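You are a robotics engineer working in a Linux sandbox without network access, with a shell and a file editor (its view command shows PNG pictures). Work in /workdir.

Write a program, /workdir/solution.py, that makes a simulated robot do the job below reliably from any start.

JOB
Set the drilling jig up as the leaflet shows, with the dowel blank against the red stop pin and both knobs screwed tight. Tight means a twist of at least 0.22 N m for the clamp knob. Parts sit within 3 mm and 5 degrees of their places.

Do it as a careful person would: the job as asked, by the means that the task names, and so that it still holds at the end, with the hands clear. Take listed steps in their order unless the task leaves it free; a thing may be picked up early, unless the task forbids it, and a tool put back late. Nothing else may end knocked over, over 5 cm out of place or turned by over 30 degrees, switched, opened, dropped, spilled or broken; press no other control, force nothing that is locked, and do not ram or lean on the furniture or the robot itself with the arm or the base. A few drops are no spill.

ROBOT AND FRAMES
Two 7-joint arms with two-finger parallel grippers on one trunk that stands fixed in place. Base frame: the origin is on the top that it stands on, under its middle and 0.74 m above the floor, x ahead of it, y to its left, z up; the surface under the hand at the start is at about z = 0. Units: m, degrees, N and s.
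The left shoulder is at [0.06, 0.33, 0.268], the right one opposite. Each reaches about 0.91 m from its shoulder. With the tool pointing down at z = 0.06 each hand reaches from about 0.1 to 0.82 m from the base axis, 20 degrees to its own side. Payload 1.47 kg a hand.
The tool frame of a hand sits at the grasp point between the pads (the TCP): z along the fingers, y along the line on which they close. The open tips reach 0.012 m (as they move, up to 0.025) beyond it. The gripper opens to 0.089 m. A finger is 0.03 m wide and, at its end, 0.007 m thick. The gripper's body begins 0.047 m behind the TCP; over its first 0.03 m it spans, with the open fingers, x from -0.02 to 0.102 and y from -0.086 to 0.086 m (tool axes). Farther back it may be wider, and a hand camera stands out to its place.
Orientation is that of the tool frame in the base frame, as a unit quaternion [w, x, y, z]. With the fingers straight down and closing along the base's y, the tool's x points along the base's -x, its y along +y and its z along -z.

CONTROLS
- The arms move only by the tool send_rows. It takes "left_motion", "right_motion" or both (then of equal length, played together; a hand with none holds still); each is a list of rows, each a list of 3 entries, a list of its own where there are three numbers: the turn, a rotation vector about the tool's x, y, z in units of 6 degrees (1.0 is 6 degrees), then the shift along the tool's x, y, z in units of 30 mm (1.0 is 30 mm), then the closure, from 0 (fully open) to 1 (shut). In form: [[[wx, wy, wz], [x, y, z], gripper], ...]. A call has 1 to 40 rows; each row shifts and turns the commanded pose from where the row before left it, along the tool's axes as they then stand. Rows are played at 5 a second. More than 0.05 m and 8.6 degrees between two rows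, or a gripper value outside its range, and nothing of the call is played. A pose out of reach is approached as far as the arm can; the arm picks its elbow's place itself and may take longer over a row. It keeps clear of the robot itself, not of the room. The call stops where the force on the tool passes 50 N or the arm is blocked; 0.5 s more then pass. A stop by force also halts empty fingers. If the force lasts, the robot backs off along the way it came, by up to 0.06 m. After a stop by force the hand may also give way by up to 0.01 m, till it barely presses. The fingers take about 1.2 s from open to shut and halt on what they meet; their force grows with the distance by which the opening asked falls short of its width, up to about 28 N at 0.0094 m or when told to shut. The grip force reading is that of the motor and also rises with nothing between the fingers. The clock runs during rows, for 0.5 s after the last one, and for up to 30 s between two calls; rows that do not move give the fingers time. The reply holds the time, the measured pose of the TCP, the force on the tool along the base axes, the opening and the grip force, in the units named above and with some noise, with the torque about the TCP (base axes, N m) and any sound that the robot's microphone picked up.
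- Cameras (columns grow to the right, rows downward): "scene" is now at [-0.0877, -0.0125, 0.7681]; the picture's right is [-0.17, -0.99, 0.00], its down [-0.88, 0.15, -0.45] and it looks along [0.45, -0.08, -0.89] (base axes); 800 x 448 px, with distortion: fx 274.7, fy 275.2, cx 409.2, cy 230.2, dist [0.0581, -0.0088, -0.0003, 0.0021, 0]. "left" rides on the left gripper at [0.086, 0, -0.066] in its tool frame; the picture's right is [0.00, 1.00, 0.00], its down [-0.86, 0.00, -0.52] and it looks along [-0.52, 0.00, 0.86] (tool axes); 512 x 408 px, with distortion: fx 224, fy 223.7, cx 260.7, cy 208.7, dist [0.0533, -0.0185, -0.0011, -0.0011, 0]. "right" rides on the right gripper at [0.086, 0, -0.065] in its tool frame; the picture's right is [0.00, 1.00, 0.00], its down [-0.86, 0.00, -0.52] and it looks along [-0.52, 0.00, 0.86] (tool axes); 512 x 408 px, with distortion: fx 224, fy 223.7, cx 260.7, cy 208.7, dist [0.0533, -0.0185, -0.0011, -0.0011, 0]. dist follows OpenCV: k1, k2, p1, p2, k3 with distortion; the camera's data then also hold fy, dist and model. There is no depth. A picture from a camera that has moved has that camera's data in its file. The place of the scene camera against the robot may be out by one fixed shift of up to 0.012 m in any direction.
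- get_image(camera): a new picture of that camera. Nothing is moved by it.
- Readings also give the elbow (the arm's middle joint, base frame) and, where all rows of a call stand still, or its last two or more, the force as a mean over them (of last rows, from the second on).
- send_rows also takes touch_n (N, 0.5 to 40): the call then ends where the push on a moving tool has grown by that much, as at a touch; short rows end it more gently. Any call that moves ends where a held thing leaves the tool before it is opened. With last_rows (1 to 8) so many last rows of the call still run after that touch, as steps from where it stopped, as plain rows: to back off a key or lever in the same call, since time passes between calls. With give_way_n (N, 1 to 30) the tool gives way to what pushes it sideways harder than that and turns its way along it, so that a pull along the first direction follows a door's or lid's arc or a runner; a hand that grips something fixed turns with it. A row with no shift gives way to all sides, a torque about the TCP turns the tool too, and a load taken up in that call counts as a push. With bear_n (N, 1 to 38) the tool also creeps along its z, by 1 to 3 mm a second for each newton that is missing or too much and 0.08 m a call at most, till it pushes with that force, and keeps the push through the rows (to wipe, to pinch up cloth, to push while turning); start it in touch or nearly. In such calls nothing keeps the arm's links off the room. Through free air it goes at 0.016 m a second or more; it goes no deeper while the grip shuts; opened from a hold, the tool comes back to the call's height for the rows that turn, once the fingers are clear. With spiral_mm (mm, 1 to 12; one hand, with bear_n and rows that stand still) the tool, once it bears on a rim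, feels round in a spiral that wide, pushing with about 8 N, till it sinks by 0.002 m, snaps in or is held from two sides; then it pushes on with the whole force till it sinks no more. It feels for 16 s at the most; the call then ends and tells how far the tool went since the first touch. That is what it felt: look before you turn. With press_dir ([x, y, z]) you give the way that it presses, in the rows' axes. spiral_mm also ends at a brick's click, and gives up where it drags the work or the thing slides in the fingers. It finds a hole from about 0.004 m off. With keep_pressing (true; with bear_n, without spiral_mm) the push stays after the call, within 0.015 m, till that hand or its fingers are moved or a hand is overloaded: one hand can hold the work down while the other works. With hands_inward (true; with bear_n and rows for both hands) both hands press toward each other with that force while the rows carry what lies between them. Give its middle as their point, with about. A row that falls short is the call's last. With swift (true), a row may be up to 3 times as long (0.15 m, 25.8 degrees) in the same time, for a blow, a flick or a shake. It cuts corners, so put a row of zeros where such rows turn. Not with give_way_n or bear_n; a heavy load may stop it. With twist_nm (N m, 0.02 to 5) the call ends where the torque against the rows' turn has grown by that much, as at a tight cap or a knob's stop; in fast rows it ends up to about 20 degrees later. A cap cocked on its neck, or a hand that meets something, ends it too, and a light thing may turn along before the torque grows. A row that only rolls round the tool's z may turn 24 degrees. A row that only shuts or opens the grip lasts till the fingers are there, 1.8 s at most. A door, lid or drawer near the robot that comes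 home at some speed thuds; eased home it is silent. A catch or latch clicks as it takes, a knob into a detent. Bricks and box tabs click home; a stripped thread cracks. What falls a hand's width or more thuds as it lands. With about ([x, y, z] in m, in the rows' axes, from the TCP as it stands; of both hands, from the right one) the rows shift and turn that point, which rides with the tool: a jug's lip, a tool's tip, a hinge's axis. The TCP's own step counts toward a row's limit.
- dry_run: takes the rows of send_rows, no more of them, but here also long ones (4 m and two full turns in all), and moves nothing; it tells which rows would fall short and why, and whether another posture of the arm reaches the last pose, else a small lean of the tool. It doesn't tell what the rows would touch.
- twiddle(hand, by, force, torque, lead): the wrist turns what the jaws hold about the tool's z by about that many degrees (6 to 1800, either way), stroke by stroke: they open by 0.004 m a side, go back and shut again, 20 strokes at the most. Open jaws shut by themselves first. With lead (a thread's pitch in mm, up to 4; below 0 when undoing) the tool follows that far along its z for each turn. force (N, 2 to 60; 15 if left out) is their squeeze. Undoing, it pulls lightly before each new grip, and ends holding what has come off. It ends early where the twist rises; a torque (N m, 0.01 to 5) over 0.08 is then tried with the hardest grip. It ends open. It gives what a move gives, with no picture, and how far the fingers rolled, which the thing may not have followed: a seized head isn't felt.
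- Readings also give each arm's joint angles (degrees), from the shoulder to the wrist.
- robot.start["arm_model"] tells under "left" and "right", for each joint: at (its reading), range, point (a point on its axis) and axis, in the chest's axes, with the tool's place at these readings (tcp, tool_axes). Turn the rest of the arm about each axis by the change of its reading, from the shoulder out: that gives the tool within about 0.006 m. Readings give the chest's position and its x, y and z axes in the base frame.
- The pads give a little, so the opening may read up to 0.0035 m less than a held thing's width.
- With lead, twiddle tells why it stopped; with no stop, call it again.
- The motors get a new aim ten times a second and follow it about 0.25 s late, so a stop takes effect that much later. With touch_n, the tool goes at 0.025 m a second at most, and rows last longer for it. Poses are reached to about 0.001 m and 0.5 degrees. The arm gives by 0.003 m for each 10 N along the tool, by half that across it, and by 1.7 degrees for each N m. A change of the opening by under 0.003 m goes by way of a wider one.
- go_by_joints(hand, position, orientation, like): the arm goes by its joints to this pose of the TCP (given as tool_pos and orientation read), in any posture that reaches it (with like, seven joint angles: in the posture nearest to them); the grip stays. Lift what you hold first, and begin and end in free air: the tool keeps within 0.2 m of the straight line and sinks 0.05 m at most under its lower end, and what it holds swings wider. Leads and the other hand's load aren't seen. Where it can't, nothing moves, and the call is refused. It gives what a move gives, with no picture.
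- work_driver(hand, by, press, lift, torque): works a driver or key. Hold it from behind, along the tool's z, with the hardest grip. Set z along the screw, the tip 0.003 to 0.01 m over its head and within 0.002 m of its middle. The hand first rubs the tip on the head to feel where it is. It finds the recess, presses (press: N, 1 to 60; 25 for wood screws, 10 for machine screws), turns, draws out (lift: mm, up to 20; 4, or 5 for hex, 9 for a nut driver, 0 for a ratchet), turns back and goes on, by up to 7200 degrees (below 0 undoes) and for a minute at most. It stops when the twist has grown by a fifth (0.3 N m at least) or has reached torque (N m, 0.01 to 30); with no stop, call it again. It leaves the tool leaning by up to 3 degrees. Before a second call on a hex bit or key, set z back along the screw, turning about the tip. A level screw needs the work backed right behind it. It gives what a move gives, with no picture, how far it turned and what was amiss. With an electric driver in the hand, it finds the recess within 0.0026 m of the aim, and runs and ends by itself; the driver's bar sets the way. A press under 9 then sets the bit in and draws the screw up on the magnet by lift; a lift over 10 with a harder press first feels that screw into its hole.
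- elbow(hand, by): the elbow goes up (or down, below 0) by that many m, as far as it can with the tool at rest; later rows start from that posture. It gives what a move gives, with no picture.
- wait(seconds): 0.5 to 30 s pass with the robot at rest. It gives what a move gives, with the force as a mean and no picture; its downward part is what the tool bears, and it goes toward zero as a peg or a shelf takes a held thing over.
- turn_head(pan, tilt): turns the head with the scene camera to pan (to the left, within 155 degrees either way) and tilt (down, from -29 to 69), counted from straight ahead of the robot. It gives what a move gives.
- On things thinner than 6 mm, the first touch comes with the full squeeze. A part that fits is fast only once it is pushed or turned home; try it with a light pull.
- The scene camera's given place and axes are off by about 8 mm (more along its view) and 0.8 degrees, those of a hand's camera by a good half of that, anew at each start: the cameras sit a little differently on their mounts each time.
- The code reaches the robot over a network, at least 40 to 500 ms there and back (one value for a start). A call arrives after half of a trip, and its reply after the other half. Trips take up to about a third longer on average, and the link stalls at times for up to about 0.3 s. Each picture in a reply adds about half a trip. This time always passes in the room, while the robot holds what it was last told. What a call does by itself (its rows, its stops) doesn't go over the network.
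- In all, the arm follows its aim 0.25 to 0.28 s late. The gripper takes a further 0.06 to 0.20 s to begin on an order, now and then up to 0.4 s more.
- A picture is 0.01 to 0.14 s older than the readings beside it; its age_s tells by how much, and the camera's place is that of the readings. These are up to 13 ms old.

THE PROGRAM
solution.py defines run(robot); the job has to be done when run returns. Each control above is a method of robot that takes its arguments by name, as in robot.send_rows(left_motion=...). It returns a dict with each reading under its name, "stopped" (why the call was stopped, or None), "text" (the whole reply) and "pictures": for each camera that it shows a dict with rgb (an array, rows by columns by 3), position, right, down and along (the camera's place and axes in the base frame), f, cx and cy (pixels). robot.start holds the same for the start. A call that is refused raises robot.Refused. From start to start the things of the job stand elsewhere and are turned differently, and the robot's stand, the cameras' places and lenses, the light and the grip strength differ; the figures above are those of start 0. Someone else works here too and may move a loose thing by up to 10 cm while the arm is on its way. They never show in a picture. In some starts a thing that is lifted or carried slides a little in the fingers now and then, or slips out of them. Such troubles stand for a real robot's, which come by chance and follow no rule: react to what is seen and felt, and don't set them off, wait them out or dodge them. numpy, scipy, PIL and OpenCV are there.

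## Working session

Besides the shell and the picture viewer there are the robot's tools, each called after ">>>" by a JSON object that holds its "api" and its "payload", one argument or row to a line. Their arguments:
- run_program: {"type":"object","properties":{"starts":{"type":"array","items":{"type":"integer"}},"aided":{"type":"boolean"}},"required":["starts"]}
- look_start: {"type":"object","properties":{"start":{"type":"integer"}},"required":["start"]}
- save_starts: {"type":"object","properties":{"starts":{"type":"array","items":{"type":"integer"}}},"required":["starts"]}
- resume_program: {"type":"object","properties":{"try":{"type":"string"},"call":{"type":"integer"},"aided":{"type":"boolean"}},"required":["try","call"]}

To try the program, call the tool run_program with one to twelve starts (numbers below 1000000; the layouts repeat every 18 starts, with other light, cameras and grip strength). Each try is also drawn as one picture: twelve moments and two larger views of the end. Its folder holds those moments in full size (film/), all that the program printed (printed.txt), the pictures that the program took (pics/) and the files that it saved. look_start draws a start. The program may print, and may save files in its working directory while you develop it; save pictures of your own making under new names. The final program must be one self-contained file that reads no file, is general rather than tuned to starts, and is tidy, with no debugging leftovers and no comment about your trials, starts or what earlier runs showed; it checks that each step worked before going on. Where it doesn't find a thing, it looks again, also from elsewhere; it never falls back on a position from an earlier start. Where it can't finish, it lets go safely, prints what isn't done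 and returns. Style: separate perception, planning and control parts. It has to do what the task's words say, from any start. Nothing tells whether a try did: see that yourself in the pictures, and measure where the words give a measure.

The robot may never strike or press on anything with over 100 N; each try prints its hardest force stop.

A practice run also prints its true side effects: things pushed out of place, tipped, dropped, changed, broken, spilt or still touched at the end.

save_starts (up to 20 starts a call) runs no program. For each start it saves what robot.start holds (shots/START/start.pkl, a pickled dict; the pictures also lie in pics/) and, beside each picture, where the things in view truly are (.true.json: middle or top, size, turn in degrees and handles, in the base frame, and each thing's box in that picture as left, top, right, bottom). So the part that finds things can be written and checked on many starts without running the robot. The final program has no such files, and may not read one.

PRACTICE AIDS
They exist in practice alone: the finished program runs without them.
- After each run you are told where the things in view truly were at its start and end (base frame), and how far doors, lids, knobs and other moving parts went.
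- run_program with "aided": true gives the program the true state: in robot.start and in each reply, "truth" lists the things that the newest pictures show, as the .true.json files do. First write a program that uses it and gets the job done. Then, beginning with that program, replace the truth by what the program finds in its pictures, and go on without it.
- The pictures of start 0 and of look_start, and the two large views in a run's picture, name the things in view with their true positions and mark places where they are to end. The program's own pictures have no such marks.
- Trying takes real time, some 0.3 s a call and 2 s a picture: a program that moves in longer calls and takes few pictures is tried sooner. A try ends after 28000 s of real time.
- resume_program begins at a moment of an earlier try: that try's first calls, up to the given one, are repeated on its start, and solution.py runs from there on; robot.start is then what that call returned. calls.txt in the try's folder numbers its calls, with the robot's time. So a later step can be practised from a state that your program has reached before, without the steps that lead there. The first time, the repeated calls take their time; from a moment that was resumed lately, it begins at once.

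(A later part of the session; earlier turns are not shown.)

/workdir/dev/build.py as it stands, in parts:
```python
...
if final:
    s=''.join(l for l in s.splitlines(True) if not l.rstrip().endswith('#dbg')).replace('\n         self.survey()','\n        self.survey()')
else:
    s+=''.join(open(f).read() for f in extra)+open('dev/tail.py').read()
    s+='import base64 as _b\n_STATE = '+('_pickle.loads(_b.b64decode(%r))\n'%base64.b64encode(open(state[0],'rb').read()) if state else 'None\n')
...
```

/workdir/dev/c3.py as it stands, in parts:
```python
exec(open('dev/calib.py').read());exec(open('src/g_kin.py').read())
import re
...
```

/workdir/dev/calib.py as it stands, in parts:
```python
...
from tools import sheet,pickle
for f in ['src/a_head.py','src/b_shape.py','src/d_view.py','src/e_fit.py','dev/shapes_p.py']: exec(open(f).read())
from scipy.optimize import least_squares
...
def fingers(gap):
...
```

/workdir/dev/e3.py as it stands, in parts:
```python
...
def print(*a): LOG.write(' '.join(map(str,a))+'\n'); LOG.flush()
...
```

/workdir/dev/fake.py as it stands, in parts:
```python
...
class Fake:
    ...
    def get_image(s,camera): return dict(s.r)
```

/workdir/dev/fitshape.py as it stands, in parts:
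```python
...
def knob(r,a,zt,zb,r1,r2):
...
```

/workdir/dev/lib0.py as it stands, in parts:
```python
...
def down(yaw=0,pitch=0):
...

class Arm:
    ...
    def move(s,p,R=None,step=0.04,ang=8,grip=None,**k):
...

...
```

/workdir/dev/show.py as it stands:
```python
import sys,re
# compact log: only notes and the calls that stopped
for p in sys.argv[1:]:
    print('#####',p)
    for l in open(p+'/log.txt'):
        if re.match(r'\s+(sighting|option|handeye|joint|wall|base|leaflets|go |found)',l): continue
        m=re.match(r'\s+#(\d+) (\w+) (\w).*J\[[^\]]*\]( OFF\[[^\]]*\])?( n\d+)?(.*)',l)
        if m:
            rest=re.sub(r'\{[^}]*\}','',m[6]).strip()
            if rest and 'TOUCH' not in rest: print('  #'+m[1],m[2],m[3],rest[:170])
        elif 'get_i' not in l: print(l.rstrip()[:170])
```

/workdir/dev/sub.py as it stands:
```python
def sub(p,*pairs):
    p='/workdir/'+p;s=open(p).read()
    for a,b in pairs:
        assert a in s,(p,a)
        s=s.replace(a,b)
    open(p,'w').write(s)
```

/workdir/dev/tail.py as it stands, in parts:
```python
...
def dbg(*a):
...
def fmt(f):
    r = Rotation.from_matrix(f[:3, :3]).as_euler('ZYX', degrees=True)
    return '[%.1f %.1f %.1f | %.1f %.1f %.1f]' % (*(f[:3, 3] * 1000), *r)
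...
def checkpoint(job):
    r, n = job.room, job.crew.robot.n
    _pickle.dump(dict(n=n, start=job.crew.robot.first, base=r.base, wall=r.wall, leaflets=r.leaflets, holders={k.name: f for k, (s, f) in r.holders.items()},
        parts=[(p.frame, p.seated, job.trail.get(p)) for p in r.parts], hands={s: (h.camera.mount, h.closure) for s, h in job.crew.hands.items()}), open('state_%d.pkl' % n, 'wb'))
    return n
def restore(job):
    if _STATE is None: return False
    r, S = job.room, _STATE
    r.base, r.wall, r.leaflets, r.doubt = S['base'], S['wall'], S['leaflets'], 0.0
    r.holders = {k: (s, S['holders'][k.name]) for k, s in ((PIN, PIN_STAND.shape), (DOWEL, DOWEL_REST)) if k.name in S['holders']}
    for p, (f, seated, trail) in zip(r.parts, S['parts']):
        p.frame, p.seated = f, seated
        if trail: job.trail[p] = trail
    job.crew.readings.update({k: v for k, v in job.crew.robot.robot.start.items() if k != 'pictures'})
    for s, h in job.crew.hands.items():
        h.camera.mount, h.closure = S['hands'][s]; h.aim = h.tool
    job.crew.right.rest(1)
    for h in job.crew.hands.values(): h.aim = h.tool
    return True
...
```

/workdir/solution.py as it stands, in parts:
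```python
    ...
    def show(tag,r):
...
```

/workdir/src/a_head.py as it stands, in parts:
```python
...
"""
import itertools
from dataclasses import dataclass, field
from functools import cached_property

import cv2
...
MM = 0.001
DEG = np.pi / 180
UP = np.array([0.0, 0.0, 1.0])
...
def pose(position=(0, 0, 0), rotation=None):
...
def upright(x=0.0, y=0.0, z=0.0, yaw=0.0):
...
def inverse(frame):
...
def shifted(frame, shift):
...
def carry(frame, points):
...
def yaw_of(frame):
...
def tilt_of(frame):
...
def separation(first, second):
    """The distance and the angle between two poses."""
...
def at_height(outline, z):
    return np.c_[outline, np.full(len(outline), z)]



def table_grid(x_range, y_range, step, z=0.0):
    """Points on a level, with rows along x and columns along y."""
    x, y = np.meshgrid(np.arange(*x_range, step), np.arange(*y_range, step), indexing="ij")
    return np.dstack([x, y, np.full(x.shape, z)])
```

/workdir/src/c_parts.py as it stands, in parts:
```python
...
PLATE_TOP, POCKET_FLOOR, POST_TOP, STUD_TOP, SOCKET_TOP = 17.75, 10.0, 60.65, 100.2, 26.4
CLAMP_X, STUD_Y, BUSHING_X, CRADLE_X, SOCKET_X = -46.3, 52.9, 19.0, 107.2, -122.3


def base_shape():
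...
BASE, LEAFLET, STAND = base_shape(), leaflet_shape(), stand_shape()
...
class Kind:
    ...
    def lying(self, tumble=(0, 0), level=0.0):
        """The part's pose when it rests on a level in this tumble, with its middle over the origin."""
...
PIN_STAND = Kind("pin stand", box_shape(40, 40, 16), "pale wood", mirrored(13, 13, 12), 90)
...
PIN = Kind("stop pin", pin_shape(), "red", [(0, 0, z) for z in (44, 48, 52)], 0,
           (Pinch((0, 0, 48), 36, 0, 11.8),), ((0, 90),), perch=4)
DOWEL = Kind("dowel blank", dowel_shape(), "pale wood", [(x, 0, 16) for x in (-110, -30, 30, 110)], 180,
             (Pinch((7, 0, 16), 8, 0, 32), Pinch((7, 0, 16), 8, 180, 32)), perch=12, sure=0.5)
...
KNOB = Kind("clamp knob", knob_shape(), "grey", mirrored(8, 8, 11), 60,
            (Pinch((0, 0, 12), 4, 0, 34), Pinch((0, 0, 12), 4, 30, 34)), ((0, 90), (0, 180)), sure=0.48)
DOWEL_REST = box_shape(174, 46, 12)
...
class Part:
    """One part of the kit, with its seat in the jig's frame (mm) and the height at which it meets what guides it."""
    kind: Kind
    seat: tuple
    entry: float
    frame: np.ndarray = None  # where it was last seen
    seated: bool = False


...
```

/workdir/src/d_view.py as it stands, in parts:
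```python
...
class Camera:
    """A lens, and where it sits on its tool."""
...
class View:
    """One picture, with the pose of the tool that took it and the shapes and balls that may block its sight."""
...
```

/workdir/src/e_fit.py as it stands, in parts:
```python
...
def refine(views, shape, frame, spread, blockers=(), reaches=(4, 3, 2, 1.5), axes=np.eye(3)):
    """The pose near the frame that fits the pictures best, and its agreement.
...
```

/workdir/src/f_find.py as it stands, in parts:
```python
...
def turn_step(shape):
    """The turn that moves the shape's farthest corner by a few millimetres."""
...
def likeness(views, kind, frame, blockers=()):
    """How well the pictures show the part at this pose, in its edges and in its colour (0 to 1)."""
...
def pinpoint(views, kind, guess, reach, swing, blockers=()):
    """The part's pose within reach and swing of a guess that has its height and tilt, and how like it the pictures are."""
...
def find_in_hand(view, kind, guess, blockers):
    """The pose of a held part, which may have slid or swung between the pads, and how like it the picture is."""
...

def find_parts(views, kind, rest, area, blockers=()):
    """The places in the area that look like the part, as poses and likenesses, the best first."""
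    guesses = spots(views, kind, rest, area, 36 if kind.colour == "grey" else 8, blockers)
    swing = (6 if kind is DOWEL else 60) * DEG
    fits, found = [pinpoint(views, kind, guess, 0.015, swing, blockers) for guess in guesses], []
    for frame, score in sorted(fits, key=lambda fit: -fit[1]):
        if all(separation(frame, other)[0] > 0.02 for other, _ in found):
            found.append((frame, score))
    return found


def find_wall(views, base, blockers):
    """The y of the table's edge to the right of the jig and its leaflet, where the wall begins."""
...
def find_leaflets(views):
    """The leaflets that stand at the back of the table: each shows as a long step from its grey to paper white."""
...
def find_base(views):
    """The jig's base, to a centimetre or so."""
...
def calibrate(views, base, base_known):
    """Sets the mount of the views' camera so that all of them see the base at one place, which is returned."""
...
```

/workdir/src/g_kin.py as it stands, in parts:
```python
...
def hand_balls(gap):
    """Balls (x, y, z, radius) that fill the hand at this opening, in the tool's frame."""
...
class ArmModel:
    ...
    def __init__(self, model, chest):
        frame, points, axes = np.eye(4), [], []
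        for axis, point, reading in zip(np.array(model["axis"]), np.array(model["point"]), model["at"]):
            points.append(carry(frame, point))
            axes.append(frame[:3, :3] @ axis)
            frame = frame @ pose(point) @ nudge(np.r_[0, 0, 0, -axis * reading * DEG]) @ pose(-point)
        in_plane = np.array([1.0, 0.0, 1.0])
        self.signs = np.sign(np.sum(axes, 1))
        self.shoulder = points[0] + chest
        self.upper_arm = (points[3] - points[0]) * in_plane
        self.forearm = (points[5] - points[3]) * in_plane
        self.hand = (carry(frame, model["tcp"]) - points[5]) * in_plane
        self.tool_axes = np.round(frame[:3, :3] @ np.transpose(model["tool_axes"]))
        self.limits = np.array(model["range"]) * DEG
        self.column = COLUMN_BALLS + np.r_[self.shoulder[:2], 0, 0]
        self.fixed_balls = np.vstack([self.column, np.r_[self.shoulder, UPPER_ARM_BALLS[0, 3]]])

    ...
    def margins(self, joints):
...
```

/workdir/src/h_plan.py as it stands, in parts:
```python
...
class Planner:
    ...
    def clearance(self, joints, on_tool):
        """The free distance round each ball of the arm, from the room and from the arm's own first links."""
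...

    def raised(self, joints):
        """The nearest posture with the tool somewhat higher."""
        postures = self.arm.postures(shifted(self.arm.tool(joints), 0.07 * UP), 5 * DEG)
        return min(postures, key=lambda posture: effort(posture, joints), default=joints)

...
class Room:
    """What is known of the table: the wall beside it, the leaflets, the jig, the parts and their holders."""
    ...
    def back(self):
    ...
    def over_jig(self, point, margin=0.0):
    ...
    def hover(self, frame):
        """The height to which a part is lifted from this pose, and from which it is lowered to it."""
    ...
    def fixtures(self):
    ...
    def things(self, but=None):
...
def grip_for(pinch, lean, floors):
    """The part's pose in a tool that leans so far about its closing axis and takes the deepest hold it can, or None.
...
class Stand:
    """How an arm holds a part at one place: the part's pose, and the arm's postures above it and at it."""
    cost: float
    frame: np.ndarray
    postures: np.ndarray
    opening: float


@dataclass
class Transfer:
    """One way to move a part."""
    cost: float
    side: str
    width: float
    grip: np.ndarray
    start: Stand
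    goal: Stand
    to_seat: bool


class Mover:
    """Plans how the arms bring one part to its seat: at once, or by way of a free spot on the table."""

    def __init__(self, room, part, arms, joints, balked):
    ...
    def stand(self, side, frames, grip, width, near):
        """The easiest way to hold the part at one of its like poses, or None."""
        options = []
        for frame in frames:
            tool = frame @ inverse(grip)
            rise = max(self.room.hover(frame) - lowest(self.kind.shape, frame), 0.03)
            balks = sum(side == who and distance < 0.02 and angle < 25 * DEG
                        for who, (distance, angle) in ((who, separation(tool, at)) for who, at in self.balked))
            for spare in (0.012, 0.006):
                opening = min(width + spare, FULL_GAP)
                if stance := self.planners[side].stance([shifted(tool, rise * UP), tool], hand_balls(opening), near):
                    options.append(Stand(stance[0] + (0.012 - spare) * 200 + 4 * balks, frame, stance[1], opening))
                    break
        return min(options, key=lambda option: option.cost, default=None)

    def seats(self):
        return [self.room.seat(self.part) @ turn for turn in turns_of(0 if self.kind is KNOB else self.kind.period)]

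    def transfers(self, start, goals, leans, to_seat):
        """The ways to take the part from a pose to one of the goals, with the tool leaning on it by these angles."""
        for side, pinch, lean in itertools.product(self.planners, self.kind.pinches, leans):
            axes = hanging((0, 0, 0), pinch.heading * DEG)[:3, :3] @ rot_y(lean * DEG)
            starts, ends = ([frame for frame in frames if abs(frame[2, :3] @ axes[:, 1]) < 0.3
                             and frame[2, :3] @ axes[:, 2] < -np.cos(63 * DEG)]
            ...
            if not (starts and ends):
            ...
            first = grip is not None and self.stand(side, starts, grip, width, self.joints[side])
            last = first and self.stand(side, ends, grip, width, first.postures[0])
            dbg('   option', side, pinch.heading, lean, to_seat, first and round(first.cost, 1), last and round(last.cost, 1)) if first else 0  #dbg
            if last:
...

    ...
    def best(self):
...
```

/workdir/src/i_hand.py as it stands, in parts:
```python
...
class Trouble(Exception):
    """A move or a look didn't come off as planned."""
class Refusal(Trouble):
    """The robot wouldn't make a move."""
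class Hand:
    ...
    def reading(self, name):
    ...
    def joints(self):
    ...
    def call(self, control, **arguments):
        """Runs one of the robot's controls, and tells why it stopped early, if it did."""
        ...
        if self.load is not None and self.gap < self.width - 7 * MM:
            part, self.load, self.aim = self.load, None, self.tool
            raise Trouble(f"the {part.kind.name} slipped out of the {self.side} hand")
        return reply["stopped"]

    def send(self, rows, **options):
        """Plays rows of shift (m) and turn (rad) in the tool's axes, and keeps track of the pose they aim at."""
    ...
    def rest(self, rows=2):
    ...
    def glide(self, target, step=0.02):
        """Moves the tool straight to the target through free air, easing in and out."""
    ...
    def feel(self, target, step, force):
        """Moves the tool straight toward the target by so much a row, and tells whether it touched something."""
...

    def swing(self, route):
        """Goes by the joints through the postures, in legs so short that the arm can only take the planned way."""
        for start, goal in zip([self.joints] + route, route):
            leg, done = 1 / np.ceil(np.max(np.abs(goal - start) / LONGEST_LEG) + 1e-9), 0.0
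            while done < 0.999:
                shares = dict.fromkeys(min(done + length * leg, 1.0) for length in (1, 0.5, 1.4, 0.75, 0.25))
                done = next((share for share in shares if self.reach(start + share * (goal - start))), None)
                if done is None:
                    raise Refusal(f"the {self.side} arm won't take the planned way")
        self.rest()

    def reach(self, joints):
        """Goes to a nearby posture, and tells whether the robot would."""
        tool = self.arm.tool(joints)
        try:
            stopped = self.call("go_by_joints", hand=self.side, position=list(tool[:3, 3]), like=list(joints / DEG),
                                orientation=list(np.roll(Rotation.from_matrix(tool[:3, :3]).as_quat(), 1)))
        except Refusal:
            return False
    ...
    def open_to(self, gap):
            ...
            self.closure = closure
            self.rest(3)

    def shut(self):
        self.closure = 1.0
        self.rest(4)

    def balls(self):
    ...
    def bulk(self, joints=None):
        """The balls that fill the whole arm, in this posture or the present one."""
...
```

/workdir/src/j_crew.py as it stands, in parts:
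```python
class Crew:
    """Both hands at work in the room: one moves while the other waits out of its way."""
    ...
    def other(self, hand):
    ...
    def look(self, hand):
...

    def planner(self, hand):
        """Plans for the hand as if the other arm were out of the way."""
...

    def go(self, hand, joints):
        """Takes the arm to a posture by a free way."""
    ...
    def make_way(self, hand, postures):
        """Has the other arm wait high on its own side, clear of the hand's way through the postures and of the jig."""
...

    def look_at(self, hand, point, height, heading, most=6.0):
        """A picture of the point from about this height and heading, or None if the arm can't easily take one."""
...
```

```bash
cd /workdir && cp -r src src_bak2 && python3 - <<'E'
import sys;sys.path.insert(0,'dev')
from sub import sub
sub('src/a_head.py',("    return np.c_[outline, np.full(len(outline), z)]\n\n\n\n","    return np.c_[outline, np.full(len(outline), z)]\n\n\n"),
("    return np.dstack([x, y, np.full(x.shape, z)])\n","    return np.dstack([x, y, np.full(x.shape, z)])\n\n"))
sub('src/c_parts.py',
("""CLAMP_X, STUD_Y, BUSHING_X, CRADLE_X, SOCKET_X = -46.3, 52.9, 19.0, 107.2, -122.3
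""","""CLAMP_X, STUD_Y, BUSHING_X, CRADLE_X, SOCKET_X = -46.3, 52.9, 19.0, 107.2, -122.3
THREAD_START, PITCH = 98.0, 1.25
"""))
sub('src/f_find.py',
('''def find_parts(views''','''def find_seated(views, kind, seat, blockers):
    """The pose of a part that has been put in its seat, and how like it the pictures are."""
    frame = pinpoint(views, kind, seat, 0.002, np.pi if kind is KNOB else 0, blockers)[0]
    frame = refine(views, kind.shape, frame, [2 * MM] * 3 + [0.03] * 3, blockers)[0]
    return frame, likeness(views, kind, frame, blockers)


def find_anyhow(views, kind, rests, area, blockers):
    """The pose of a part that lies in the area in one of these rests, or None.

    The fit that accounts for the most edges wins, since the outline alone may suit several rests.
    """
    def evidence(frame, score):
        edges = sum(len(view.edges(kind.shape, frame, blockers)[0]) for view in views)
        return edges * (score - 0.3) * (1.2 if tilt_of(frame) < 5 * DEG else 1)

    fits = [fit for rest in rests for fit in find_parts(views, kind, rest, area, blockers)[:1]]
    dbg(' spot', kind.name, *[fmt(f) + ' %.2f %.0f' % (s, evidence(f, s)) for f, s in fits if s > 0.3])  #dbg
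    return max((fit for fit in fits if fit[1] > kind.sure), key=lambda fit: evidence(*fit), default=(None, 0))


def find_parts(views'''))
sub('src/h_plan.py',
('''    def raised(self, joints):''','''    def rolls(self, joints, on_tool):
        """The postures through which the last joint alone can roll the tool clockwise, for one stroke at a knob."""
        postures = joints + np.outer(np.arange(0, 121, 10) * DEG, np.eye(7)[6]) * self.arm.clockwise
        free = (self.clearance(postures, on_tool).min(1) > 0) & (self.arm.margins(postures)[:, 6] > 22 * DEG)
        return postures[:np.argmin(np.r_[free, False])]

    def raised(self, joints):'''),
('''    postures: np.ndarray
    opening: float
''','''    postures: np.ndarray
    opening: float
    stroke: float = 0.0  # how far the tool can roll there
'''),
('''    def seats(self):
''','''    def stand_to_turn(self, side, frames, grip, width, near):
        """The same for a knob on its stud, where the tool also needs room to roll."""
        options = []
        for stand in filter(None, (self.stand(side, [frame], grip, width, near) for frame in frames)):
            rolls = self.planners[side].rolls(stand.postures[1], hand_balls(width + 0.009))
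            if len(rolls) > 4:
                stand.stroke = abs(rolls[-1, 6] - rolls[0, 6])
                stand.cost += 120 * DEG / stand.stroke - 1
                stand.postures = np.vstack([stand.postures, rolls[4::4]])
                options.append(stand)
        return min(options, key=lambda option: option.cost, default=None)

    def turning(self):
        """The easiest way to take hold of a knob that is on its stud, or None."""
        pinch, options = self.kind.pinches[0], []
        grip, width = grip_for(pinch, 0, [(UP, pinch.floor * MM)]), pinch.width * MM
        for side in self.planners:
            if stand := self.stand_to_turn(side, self.seats(), grip, width, self.joints[side]):
                options.append(Transfer(stand.cost, side, width, grip, stand, stand, True))
        return min(options, key=lambda option: option.cost, default=None)

    def seats(self):
'''),
('''            last = first and self.stand(side, ends, grip, width, first.postures[0])
''','''            stand = self.stand_to_turn if to_seat and self.kind is KNOB else self.stand
            last = first and stand(side, ends, grip, width, first.postures[0])
'''))
sub('src/g_kin.py',('''        self.limits = np.array''','''        self.clockwise = self.signs[6] * self.tool_axes[2, 2]
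        self.limits = np.array'''))
sub('src/i_hand.py',
('''    def swing(self, route):''','''    def wiggle(self):
        """Bears down and feels round in a small spiral, until what the hand holds sinks or is held from two sides."""
        self.send(np.zeros((5, 6)), bear_n=6, spiral_mm=3, press_dir=list(-self.aim[2, :3]))

    def screw(self, point, angle, step, **options):
        """Turns the tool clockwise about the vertical through a point, and tells whether it was stopped."""
        count = int(np.ceil(angle / step - 1e-6))
        turn = upright(z=-PITCH * MM * angle / count / (2 * np.pi), yaw=-angle / count)
        way = inverse(self.aim) @ pose(point) @ turn @ pose(-point) @ self.aim
        return self.send([np.r_[way[:3, 3], Rotation.from_matrix(way[:3, :3]).as_rotvec()]] * count + [np.zeros(6)],
                         **options)

    def roll_back(self, target):
        """Rolls the open hand back to the target, and sets it right if it has strayed."""
        angle = -(yaw_of(inverse(target) @ self.aim) + 10 * DEG) % (2 * np.pi) - 2 * np.pi + 10 * DEG
        count = int(abs(angle) / (22 * DEG)) + 1
        if stopped := self.send([np.r_[0, 0, 0, 0, 0, angle / count]] * count + [np.zeros(6)] * 2):
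            raise Trouble(f"the {self.side} hand was {stopped}")
        distance, angle = separation(self.tool, target)
        if distance > 1.5 * MM or angle > 2 * DEG:
            self.aim = self.tool
            self.glide(target)

    def swing(self, route):'''),
('''                done = next((share for share in shares if self.reach(start + share * (goal - start))), None)
                if done is None:
                    raise Refusal(f"the {self.side} arm won't take the planned way")
''','''                done = next((share for share in shares if self.reach(start + share * (goal - start))), None)
                if done is None:
                    done = min(shares)
                    self.glide(self.arm.tool(start + done * (goal - start)))
'''),
('''        """Goes by the joints through the postures, in legs so short that the arm can only take the planned way."""
''','''        """Goes by the joints through the postures, in legs so short that the arm can only take the planned way.

        Where the robot refuses even a very short leg, the tool goes straight over it instead.
        """
'''),
('''            self.rest(3)

    def shut(self):
        self.closure = 1.0
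        self.rest(4)
''','''            self.rest()

    def shut_on(self, width):
        """Grips with all its force, and tells whether a thing of this width is between the fingers."""
        self.open_to(width - 0.015)
        if self.reading("grasp_force") < 15:
            self.rest()
        return abs(self.gap - width + 1 * MM) < 3 * MM
'''))
E
cat > src/k_job.py <<'E'


# ======================================================================================================================
# The job
# ======================================================================================================================

# Where each hand looks first: the point from the jig's middle, and the tool's height and heading.
SURVEY = {"right": [(0.1, 0, 0.3, 0), (0, 0, 0.17, -90), (0, 0, 0.17, -20), (0, 0, 0.17, 50), (0, -0.05, 0.3, 90),
                    (0.08, -0.27, 0.3, 90), (-0.1, -0.27, 0.3, 0), (-0.1, 0, 0.3, 0)],
          "left": [(-0.05, 0.25, 0.3, 0), (0.12, 0.25, 0.3, 0), (0, 0.05, 0.3, 90), (0, 0, 0.17, 70),
                   (0, 0, 0.17, -20), (0, 0, 0.17, -110)]}


class Scout:
    """Takes the hands' cameras round the table, and keeps the room up to date with what they show."""

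    def __init__(self, crew):
        self.crew, self.room = crew, crew.room

    def tour(self, hand, rise=0.0):
        found = [self.crew.look_at(hand, self.room.base[:2, 3] + (x, y), height + rise, heading)
                 for x, y, height, heading in SURVEY[hand.side]]
        return [view for view in found if view]

    def glance(self):
        """Finds the jig, the leaflets and the wall roughly, before the arms move."""
        crew, room = self.crew, self.room
        for turn in (None, (-10, 55), (-35, 55), (15, 60), (0, 69)):
            if turn:
                crew.right.call("turn_head", pan=turn[0], tilt=turn[1])
            views = [crew.look(crew.right), crew.look(crew.left), crew.look_from_head()]
            room.base = find_base(views)
            if room.base is not None:
                room.leaflets = find_leaflets(views)
                reached = min(y - radius for _, y, _, radius in crew.right.bulk())
                room.wall = find_wall(views[:1], room.base, room.fixtures()) or min(reached, -0.46) - room.doubt
                return
        raise Trouble("the jig is nowhere to be seen")

    def measure(self, hand, base_known):
        """Pictures from a tour of the hand, which also serve to set its camera and the jig's place right."""
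        views = []
        for rise in (0.0, 0.04, 0.08):
            views += self.tour(hand, rise)
            base = calibrate(views, self.room.base, base_known) if views else None
            if base is not None:
                self.room.base = base
                return views
        raise Trouble(f"the {hand.side} camera doesn't show the jig well enough")

    def survey(self):
        crew, room = self.crew, self.room
        self.glance()
        views = self.measure(crew.right, False)
        room.wall, room.doubt = find_wall(views, room.base, room.fixtures()) or room.wall, 0.0
        views += self.measure(crew.left, True)
        room.leaflets = find_leaflets(views) or room.leaflets
        for kind in dict.fromkeys(part.kind for part in room.parts):
            found = find_parts(views, kind, kind.lying(level=kind.perch * MM), room.area, room.things())
            dbg(' found', kind.name, *[fmt(f) + ' %.2f' % s for f, s in found[:3]])  #dbg
            frames = [frame for frame, score in found if score > kind.sure]
            for part, frame in zip([part for part in room.parts if part.kind is kind], frames):
                part.frame = frame
                self.note_holder(part, views)

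    def note_holder(self, part, views):
        """Adds the rest under the dowel, or the stand round the pin, to the things in the room."""
        kind, room, below = part.kind, self.room, upright(*part.frame[:2, 3], 0, yaw_of(part.frame))
        if kind.perch and kind not in room.holders and abs(part.frame[2, 3] - kind.perch * MM) < 1 * MM:
            room.holders[kind] = ((DOWEL_REST, below) if kind is DOWEL else
                                  (PIN_STAND.shape, pinpoint(views, PIN_STAND, below, 0.003, np.pi, room.things())[0]))

    def around(self, point, turns):
        """Pictures of a point, from headings that are turned by these angles from the arm's own."""
        views = []
        for hand in sorted(self.crew.hands.values(), key=lambda hand: np.linalg.norm(hand.tool[:3, 3] - point)):
            bearing = np.arctan2(*(point - hand.arm.shoulder)[1::-1]) / DEG
            for turn in turns[len(views):]:
                views += filter(None, [self.crew.look_at(hand, point, 0.2, bearing + turn, 9)])
        return views

    def spot(self, part, views, area):
        """Looks for the part in the pictures: on the table in any way it may lie, and else on the jig."""
        kind, room, blockers = part.kind, self.room, self.room.things(part)
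        rests = [kind.lying(level=level * MM) for level in {kind.perch, 0}] + list(map(kind.lying, kind.tumbles))
        frame, score = find_anyhow(views, kind, rests, area, blockers)
        jig = carry(room.base, BASE.corners)[:, :2]
        jig = tuple(zip(np.maximum(jig.min(0), np.min(area, 1)), np.minimum(jig.max(0), np.max(area, 1))))
        if (frame is None or room.over_jig(frame[:3, 3])) and all(high > low + 0.02 for low, high in jig):
            rests = [kind.lying(level=level * MM) for level in {PLATE_TOP, part.seat[2], part.entry}]
            rests += [kind.lying(tumble, PLATE_TOP * MM) for tumble in kind.tumbles]
            frame = find_anyhow(views, kind, rests, jig, blockers)[0]
        part.frame = frame
        if frame is not None:
            self.note_holder(part, views)
        return frame is not None

    def seek(self, part):
        """Finds a part again: where it was last known to be, and else all over the table."""
        crew, room = self.crew, self.room
        if part.trail is not None:
            views = self.around(part.trail, (-50, 50))
            if room.over_jig(part.trail) and self.confirm(part, views):
                return
            area = tuple((max(middle - 0.17, low), min(middle + 0.17, high))
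                         for middle, (low, high) in zip(part.trail, room.area))
            part.trail = None
            if views and self.spot(part, views, area):
                return
        if not self.spot(part, self.tour(crew.right) + self.tour(crew.left), room.area):
            raise Trouble(f"the {part.kind.name} is nowhere to be seen")

    def sits(self, part, views, seat):
        """Whether the pictures show the part within 3 mm and 5 degrees of the seat."""
        frame, score = find_seated(views, part.kind, seat, self.room.things(part))
        distance, angle = separation(frame, seat)
        dbg(' placed', part.kind.name, fmt(inverse(seat) @ frame), round(score, 2))  #dbg
        return score > 0.36 and distance < 3 * MM and (angle if part.kind.period > 90 else tilt_of(frame)) < 5 * DEG

    def confirm(self, part, views):
        """Counts the part as seated if the pictures show it there; a knob, if it is at the start of its thread."""
        seat = self.room.seat(part)
        if part.kind is KNOB:
            seat[2, 3] = (THREAD_START - PITCH / 2) * MM
        if views and self.sits(part, views, seat):
            part.frame, part.seated = seat, True
        return part.seated


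class Fitter:
    """Moves one part with one hand, as a transfer lays down."""

    def __init__(self, crew, part, transfer):
        self.crew, self.room, self.hand = crew, crew.room, crew.hands[transfer.side]
        self.part, self.kind, self.transfer = part, part.kind, transfer

    def approach(self):
        start = self.transfer.start
        self.crew.make_way(self.hand, [*start.postures, *self.transfer.goal.postures])
        self.hand.open_to(start.opening)
        self.crew.go(self.hand, start.postures[0])

    def reach_down(self, tool):
        """Lowers the open hand from straight above to this pose."""
        hand = self.hand
        hand.glide(shifted(tool, (hand.aim[2, 3] - tool[2, 3]) * UP))
        if hand.feel(tool, 4 * MM, 5):
            raise Trouble(f"the {hand.side} hand met something on its way to the {self.kind.name}")

    def pick(self):
        hand, part, kind, transfer = self.hand, self.part, self.kind, self.transfer
        self.approach()
        above, view, expected = hand.aim, self.crew.look(hand), transfer.start.frame
        frame, score = pinpoint([view], kind, expected, 0.006, turn_step(kind.shape), self.room.things(part))
        dbg(' seen', fmt(frame), fmt(inverse(expected) @ frame), round(score, 2))  #dbg
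        part.lose(expected[:3, 3])
        if score < kind.sure - (0.14 if separation(frame, expected)[0] < 2.5 * MM else 0):
            raise Trouble(f"the {kind.name} isn't where it was")
        tool = frame @ inverse(transfer.grip)
        self.reach_down(tool)
        if not hand.shut_on(transfer.width):
            raise Trouble(f"the {hand.side} hand missed the {kind.name}")
        hand.load, hand.grip, hand.width = part, inverse(hand.tool) @ frame, hand.gap
        hand.grip[1, 3] = transfer.grip[1, 3]
        transfer.start.frame = frame
        hand.glide(shifted(hand.aim, (above[2, 3] - tool[2, 3]) * UP), 0.012)

    def check_grip(self):
        """Sees how the part sits in the fingers now, and tells whether that is still about as planned."""
        hand = self.hand
        view = self.crew.look(hand)
        frame, score = find_in_hand(view, self.kind, view.tool @ hand.grip, ())
        hand.grip = inverse(view.tool) @ frame
        slide, swing = separation(hand.grip, self.transfer.grip)
        return slide < 0.012 and swing < 14 * DEG

    def lower(self, goal, entry):
        """Lowers the held part to the goal, feeling its way in from the entry's height, and tells if it got there."""
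        hand = self.hand

        def tool_at(height):
            return shifted(goal, (height - goal[2, 3]) * UP) @ inverse(hand.grip)

        def height():
            dbg('   at', np.round((inverse(goal) @ hand.tool @ hand.grip)[:3, 3] / MM, 1), 'entry', round((entry - goal[2, 3]) / MM, 1))  #dbg
            return (hand.tool @ hand.grip)[2, 3]

        hand.glide(tool_at(max(height(), entry + 8 * MM)))
        if hand.feel(tool_at(entry + 5 * MM), 4 * MM, 4):
            return False
        target = tool_at(goal[2, 3] - 8 * MM)
        for wiggles_left in (2, 1, 0):
            hand.feel(target, 1.2 * MM, 3)
            if height() < goal[2, 3] + min(2 * MM, entry - goal[2, 3] - 2.5 * MM) or not wiggles_left:
                break
            hand.wiggle()
            target = shifted(hand.aim, (target[2, 3] - hand.aim[2, 3]) * UP)
            if height() < goal[2, 3] + 1 * MM:
                break
        return height() < goal[2, 3] + 2 * MM

    def insert(self):
        """Puts the held part in its seat."""
        hand, seat = self.hand, self.transfer.goal.frame
        for _ in range(3):
            if not self.check_grip():
                raise Trouble(f"the {self.kind.name} has slid in the {hand.side} hand")
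            if self.kind is DOWEL:
                done = self.lay_against_pin(seat)
            elif self.kind is KNOB:
                done = self.start_thread(seat)
            else:
                done = self.lower(seat, self.part.entry * MM)
            if done:
                return
            self.crew.withdraw(hand)
        raise Trouble(f"the {self.kind.name} won't go into its seat")

    def lay_against_pin(self, seat):
        hand, lengthwise = self.hand, self.room.base[:3, 0]
        if not self.lower(shifted(seat, 4 * MM * lengthwise), self.part.entry * MM):
            return False
        hand.glide(shifted(hand.aim, 0.7 * MM * UP))
        return hand.feel(shifted(hand.aim, -14 * MM * lengthwise), 0.6 * MM, 3)

    def start_thread(self, seat):
        """Sets the knob on its stud, turns it under a light push, and tries with a light pull that it has caught."""
        hand = self.hand
        if not self.lower(shifted(seat, (THREAD_START * MM - seat[2, 3]) * UP), STUD_TOP * MM):
            return False
        start = hand.aim
        hand.screw((hand.tool @ hand.grip)[:3, 3], self.transfer.goal.stroke, 8 * DEG, bear_n=4, twist_nm=SNUG)
        if hand.feel(shifted(hand.aim, 6 * MM * UP), 0.6 * MM, 6):
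            return True
        hand.glide(shifted(start, 0.012 * UP))
        return False

    def set_down(self, goal):
        """Puts the held part down on the table, or back where it came from."""
        hand, in_stand = self.hand, self.kind is PIN and tilt_of(goal) < 5 * DEG
        self.check_grip()
        if not self.lower(goal, goal[2, 3] + (12 if in_stand else 5) * MM):
            raise Trouble(f"something is in the way of the {self.kind.name}")
        self.crew.release(hand)
        self.part.frame = goal

    def deliver(self):
        """Takes the held part to its goal, or else back. Gives pictures of it if it has been put in its seat."""
        crew, hand, transfer = self.crew, self.hand, self.transfer
        try:
            crew.go(hand, transfer.goal.postures[0])
            if not transfer.to_seat:
                self.set_down(transfer.goal.frame)
                return []
            self.insert()
        except Trouble:
            if hand.load is not None:
                crew.withdraw(hand)
                crew.go(hand, transfer.start.postures[0])
                self.set_down(transfer.start.frame)
            raise
        crew.release(hand)
        near = crew.look(hand)
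        crew.withdraw(hand)
        return [near, crew.look(hand)]

    def tighten(self):
        """Runs the knob down its stud stroke by stroke, then turns it slowly until the twist says it is tight."""
        hand, stand, width = self.hand, self.transfer.start, self.transfer.width
        stud, tool = stand.frame[:3, 3], stand.frame @ inverse(self.transfer.grip)
        self.approach()
        self.reach_down(tool)
        twists, turned = [], 0.0
        while turned < 2 * np.pi * ((THREAD_START - self.part.seat[2]) / PITCH + 2):
            if not hand.shut_on(width):
                raise Trouble(f"the {hand.side} hand missed the {self.kind.name}")
            if twists:
                preload = np.clip(hand.reading("ft_torque")[2], -0.2, 0.2)
                stopped = hand.screw(stud, min(stand.stroke, 56 * DEG), 1.5 * DEG, twist_nm=twists.pop(0) - preload)
                if stopped and "torque" in stopped:
                    break
            elif stopped := hand.screw(stud, stand.stroke, 8 * DEG, twist_nm=SNUG):
                twists = list(TIGHT)
            turned += separation(hand.tool, tool)[1]
            hand.open_to(width + 0.009)
            hand.roll_back(tool)
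        else:
            raise Trouble(f"the {self.kind.name} doesn't come tight")
        dbg(' tight after', round(turned / 2 / np.pi, 2), 'turns')  #dbg
        hand.open_to(width + 0.009)
        near = self.crew.look(hand)
        self.crew.withdraw(hand)
        return [near, self.crew.look(hand)]


# Twists (N m): the one at which a knob has met its washer, and those tried next, all well over the 0.22 asked for.
SNUG, TIGHT = 0.12, (0.4, 0.36, 0.32, 0.3)


class Job:
    """The leaflet's steps, one after the other."""

    def __init__(self, robot):
        self.room = Room()
        self.crew = Crew(robot, self.room)
        self.scout = Scout(self.crew)
        self.balked = []  # the hands and tool poses that came to nothing

    def mover(self, part):
        hands = self.crew.hands
        return Mover(self.room, part, {side: hands[side].arm for side in hands},
                     {side: hands[side].joints for side in hands}, self.balked)

    def advance(self, part):
        """Brings the part one transfer nearer to its seat."""
        if part.frame is None:
            return self.scout.seek(part)
        transfer = self.mover(part).best()
        if transfer is None:
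            part.lose(part.frame[:3, 3])
            raise Trouble(f"no hand can take the {part.kind.name} to its place")
        fitter, balks = Fitter(self.crew, part, transfer), len(self.balked)
        self.balked += transfer.holds()
        fitter.pick()
        self.scout.confirm(part, fitter.deliver())
        if part.frame is None:
            raise Trouble(f"the {part.kind.name} doesn't show in its seat")
        del self.balked[balks:]

    def tighten(self, part):
        transfer = self.mover(part).turning()
        if transfer is None:
            raise Trouble(f"no hand can turn the {part.kind.name}")
        self.balked += transfer.holds()
        views, seat = Fitter(self.crew, part, transfer).tighten(), self.room.seat(part)
        if not (self.scout.sits(part, views, seat) or self.scout.sits(part, self.scout.around(seat[:3, 3], (-50, 50)), seat)):
            raise Trouble(f"the {part.kind.name} is stuck above its washer")
        part.frame, part.tight = seat, True

    def persist(self, step, done, tries):
        """Does a step until it is done, with the hands freed after each trouble."""
        for _ in range(tries):
            if done():
                return
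            dbg('==', checkpoint(self), next((part.kind.name for part in self.room.parts if not part.done), ''))  #dbg
            try:
                step()
            except Trouble as trouble:
                print(f"{trouble}; trying again")
                dbg('!!', trouble)  #dbg
                self.crew.free_hands()
        if not done():
            raise Trouble("too many tries came to nothing")

    def run(self):
        try:
            if not restore(self):  #dbg
             self.scout.survey()
            for part in self.room.parts:
                self.persist(lambda: self.advance(part), lambda: part.seated, 12)
                self.persist(lambda: self.tighten(part), lambda: part.done, 3)
                self.balked.clear()
        except Trouble as trouble:
            print(f"Giving up: {trouble}.")
        self.crew.park()
        undone = [part.kind.name + (" (not tight)" if part.seated else "") for part in self.room.parts if not part.done]
        print("Not done: " + ", ".join(undone) + "." if undone else "The jig is set up, and both knobs are tight.")


def run(robot):
    Job(robot).run()
E
python3 - <<'E'
import sys;sys.path.insert(0,'/workdir/dev')
from sub import sub
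sub('src/c_parts.py',('''    frame: np.ndarray = None  # where it was last seen
    seated: bool = False
''','''    frame: np.ndarray = None  # its pose, if it is known
    trail: np.ndarray = None  # else a point near which it should be
    seated: bool = False
    tight: bool = False

    @property
    def done(self):
        return self.tight if self.kind is KNOB else self.seated

    def lose(self, trail):
        self.frame, self.trail, self.seated = None, trail, False
'''))
sub('src/h_plan.py',('''    goal: Stand
    to_seat: bool
''','''    goal: Stand
    to_seat: bool

    def holds(self):
        """The hand and the pose of its tool at either end."""
        return [(self.side, stand.frame @ inverse(self.grip)) for stand in (self.start, self.goal)]
'''),("stand.cost + (0.012","stand.cost + (0.012") if 0 else ("+ 4 * balks","+ 2 * balks"))
sub('src/i_hand.py',('''            part, self.load, self.aim = self.load, None, self.tool
''','''            part, self.load, self.aim = self.load, None, self.tool
            part.lose(self.tool[:3, 3])
'''))
sub('src/j_crew.py',('''    def planner(self, hand):''','''    def look_from_head(self):
        picture = self.robot.get_image(camera="scene")["pictures"]["scene"]
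        return View(picture["rgb"], Camera(picture, np.eye(4)), np.eye(4),
                    balls=np.vstack([hand.bulk() for hand in self.hands.values()]))

    def planner(self, hand):'''),
('''    def look_at(self, hand''','''    def withdraw(self, hand):
        """Lifts the hand, and what it holds, straight up until it is above all that stands round it."""
        lowest_point = carry(hand.tool, hand.balls()[:, :3])[:, 2].min()
        if (rise := self.room.hover(hand.tool) + 0.004 - lowest_point) > 2 * MM:
            hand.glide(shifted(hand.aim, rise * UP), 0.012)

    def release(self, hand):
        part, hand.load = hand.load, None
        part.lose((hand.tool @ hand.grip)[:3, 3])
        hand.open_to(hand.width + 0.008)

    def free_hands(self):
        """Leaves both hands empty and above the things on the table; a held part is first lowered until it rests."""
        for hand in self.hands.values():
            with suppress(Trouble):
                if hand.load is not None:
                    hand.feel(shifted(hand.aim, -hand.aim[2, 3] * UP), 2 * MM, 3)
            with suppress(Trouble):
                if hand.load is not None:
                    self.release(hand)
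                elif hand.reading("grasp_force") > 5:
                    hand.open_to(hand.gap + 0.008)
                self.withdraw(hand)

    def park(self):
        """Leaves both hands empty and high on their own sides."""
        if self.room.base is not None:
            self.free_hands()
            for hand in self.hands.values():
                with suppress(Trouble):
                    self.make_way(hand, [hand.joints])

    def look_at(self, hand'''))
sub('src/a_head.py',("import itertools\nfrom dataclasses import dataclass, field\n","import itertools\nfrom contextlib import suppress\nfrom dataclasses import dataclass\n"))
sub('src/k_job.py',('''        self.crew.release(hand)
        self.part.frame = goal
''','''        self.crew.release(hand)
        self.crew.withdraw(hand)
        self.part.frame = goal
'''))
sub('dev/build.py',(".replace('\\n         self.survey()','\\n        self.survey()')",".replace('\\n             self.scout.survey()','\\n            self.scout.survey()')"))
sub('dev/tail.py',("parts=[(p.frame, p.seated, job.trail.get(p)) for p in r.parts]","parts=[(p.frame, p.seated, p.trail, p.tight) for p in r.parts]"),
('''    for p, (f, seated, trail) in zip(r.parts, S['parts']):
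        p.frame, p.seated = f, seated
        if trail: job.trail[p] = trail
''','''    for p, st in zip(r.parts, S['parts']):
        p.frame, p.seated, p.trail, p.tight = (tuple(st) + (False,))[:4]
        if isinstance(p.trail, tuple): p.trail = p.trail[0]
'''),
("    r = Rotation.from_matrix(f[:3, :3]).as_euler('ZYX', degrees=True)","    import warnings; warnings.filterwarnings('ignore', 'Gimbal')\n    r = Rotation.from_matrix(f[:3, :3]).as_euler('ZYX', degrees=True)"))
E
ls runs/010_start12/state_* | tr '\n' ' '; python3 -c "
import numpy as np
D=np.pi/180
for y in (-3,0,5,60,120,170): print(y,(-(y*D+10*D)%(2*np.pi)-2*np.pi+10*D)/D)"
```

```text
runs/010_start12/state_110.pkl runs/010_start12/state_130.pkl runs/010_start12/state_142.pkl runs/010_start12/state_158.pkl runs/010_start12/state_186.pkl runs/010_start12/state_208.pkl runs/010_start12/state_229.pkl runs/010_start12/state_248.pkl runs/010_start12/state_50.pkl runs/010_start12/state_66.pkl runs/010_start12/state_90.pkl -3 2.9999999999999774
0 1.1131941385122309e-14
5 -4.999999999999983
60 -60.00000000000002
120 -119.99999999999996
170 -170.0
```

```bash
cd /workdir && python3 - <<'E'
import sys;sys.path.insert(0,'/workdir/dev')
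from sub import sub
sub('src/i_hand.py',("angle = -(yaw_of(inverse(target) @ self.aim) + 10 * DEG) % (2 * np.pi) - 2 * np.pi + 10 * DEG","angle = yaw_of(inverse(self.aim) @ target)"))
sub('src/k_job.py',("kind.perch and kind not in room.holders and abs","kind.perch and abs"),
("""                reached = min(y - radius for _, y, _, radius in crew.right.bulk())
                room.wall = find_wall(views[:1], room.base, room.fixtures()) or min(reached, -0.46) - room.doubt
""","""                reached = min(y - radius for _, y, _, radius in crew.right.bulk())
                room.wall = find_wall(views[:1], room.base, room.fixtures()) or reached - 2 * room.doubt
"""),
("""        if hand.feel(shifted(hand.aim, 6 * MM * UP), 0.6 * MM, 6):""","""        hand.rest()
        if hand.feel(shifted(hand.aim, 6 * MM * UP), 0.6 * MM, 5):"""))
E
python3 dev/build.py runs/010_start12/state_248.pkl; python3 -m pyflakes solution.py 2>/dev/null | head
```

```text
2098 lines; longest 15029
```

>>> {"api": "resume_program", "payload": {
  "try": "010_start12",
  "call": 248,
  "aided": true
}}

```text
start 12: the program ran to its end; ended at 1107 s after 219 calls; force stops 0; side effects: none; picture: runs/014_start12/film.png
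truly, at the start (base frame, m): grooved backer middle [0.346, 0.218, 0.015], turned -4.0 degrees; tail cradle middle [0.141, -0.23, 0.015], turned -151.0 degrees; stop pin middle [0.406, -0.231, 0.033], turned -71.0 degrees; dowel blank middle [0.421, -0.049, 0.028], turned -88.0 degrees; guide bridge middle [0.186, 0.214, 0.011], turned -4.0 degrees; drill bushing middle [0.334, -0.333, 0.016], turned 55.0 degrees; thick washer middle [0.196, -0.103, 0.004], turned 92.0 degrees; drill bushing middle [0.224, -0.354, 0.016], turned -166.0 degrees; thick washer middle [0.148, 0.028, 0.004], turned 59.0 degrees; clamp knob middle [0.304, -0.235, 0.009], turned 167.0 degrees; clamp knob middle [0.369, -0.399, 0.009], turned 91.0 degrees; pin stand middle [0.406, -0.231, 0.008], turned -71.0 degrees; drilling jig leaflet middle [0.567, -0.032, 0.133], turned -90.0 degrees; single dowel rest middle [0.421, -0.049, 0.009], turned -88.0 degrees; thumb nut middle [0.39, 0.371, 0.009], turned -90.0 degrees; small gear middle [0.32, 0.395, 0.02], turned -70.0 degrees
truly, at the end (base frame, m): grooved backer middle [0.285, 0.016, 0.025], turned -90.0 degrees; tail cradle middle [0.285, -0.138, 0.025], turned 90.0 degrees; stop pin middle [0.285, 0.093, 0.039], turned -50.0 degrees; dowel blank middle [0.285, -0.04, 0.045], turned -90.0 degrees; guide bridge middle [0.286, 0.017, 0.072], turned -90.0 degrees; drill bushing middle [0.286, -0.002, 0.078], turned 114.0 degrees; thick washer middle [0.232, 0.016, 0.087], turned 108.0 degrees; drill bushing middle [0.285, 0.036, 0.078], turned -136.0 degrees; thick washer middle [0.338, 0.017, 0.087], turned 89.0 degrees; clamp knob middle [0.232, 0.016, 0.1], turned -139.0 degrees; clamp knob middle [0.338, 0.016, 0.1], turned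 144.0 degrees; small gear middle [0.32, 0.395, 0.02], turned -70.0 degrees; thumb nut middle [0.25, 0.371, 0.009], turned -90.0 degrees; thumb nut middle [0.39, 0.371, 0.009], turned -90.0 degrees; small gear middle [0.39, 0.442, 0.02], turned -50.0 degrees; small gear middle [0.32, 0.468, 0.02], turned -90.0 degrees
The jig is set up, and both knobs are tight.
```

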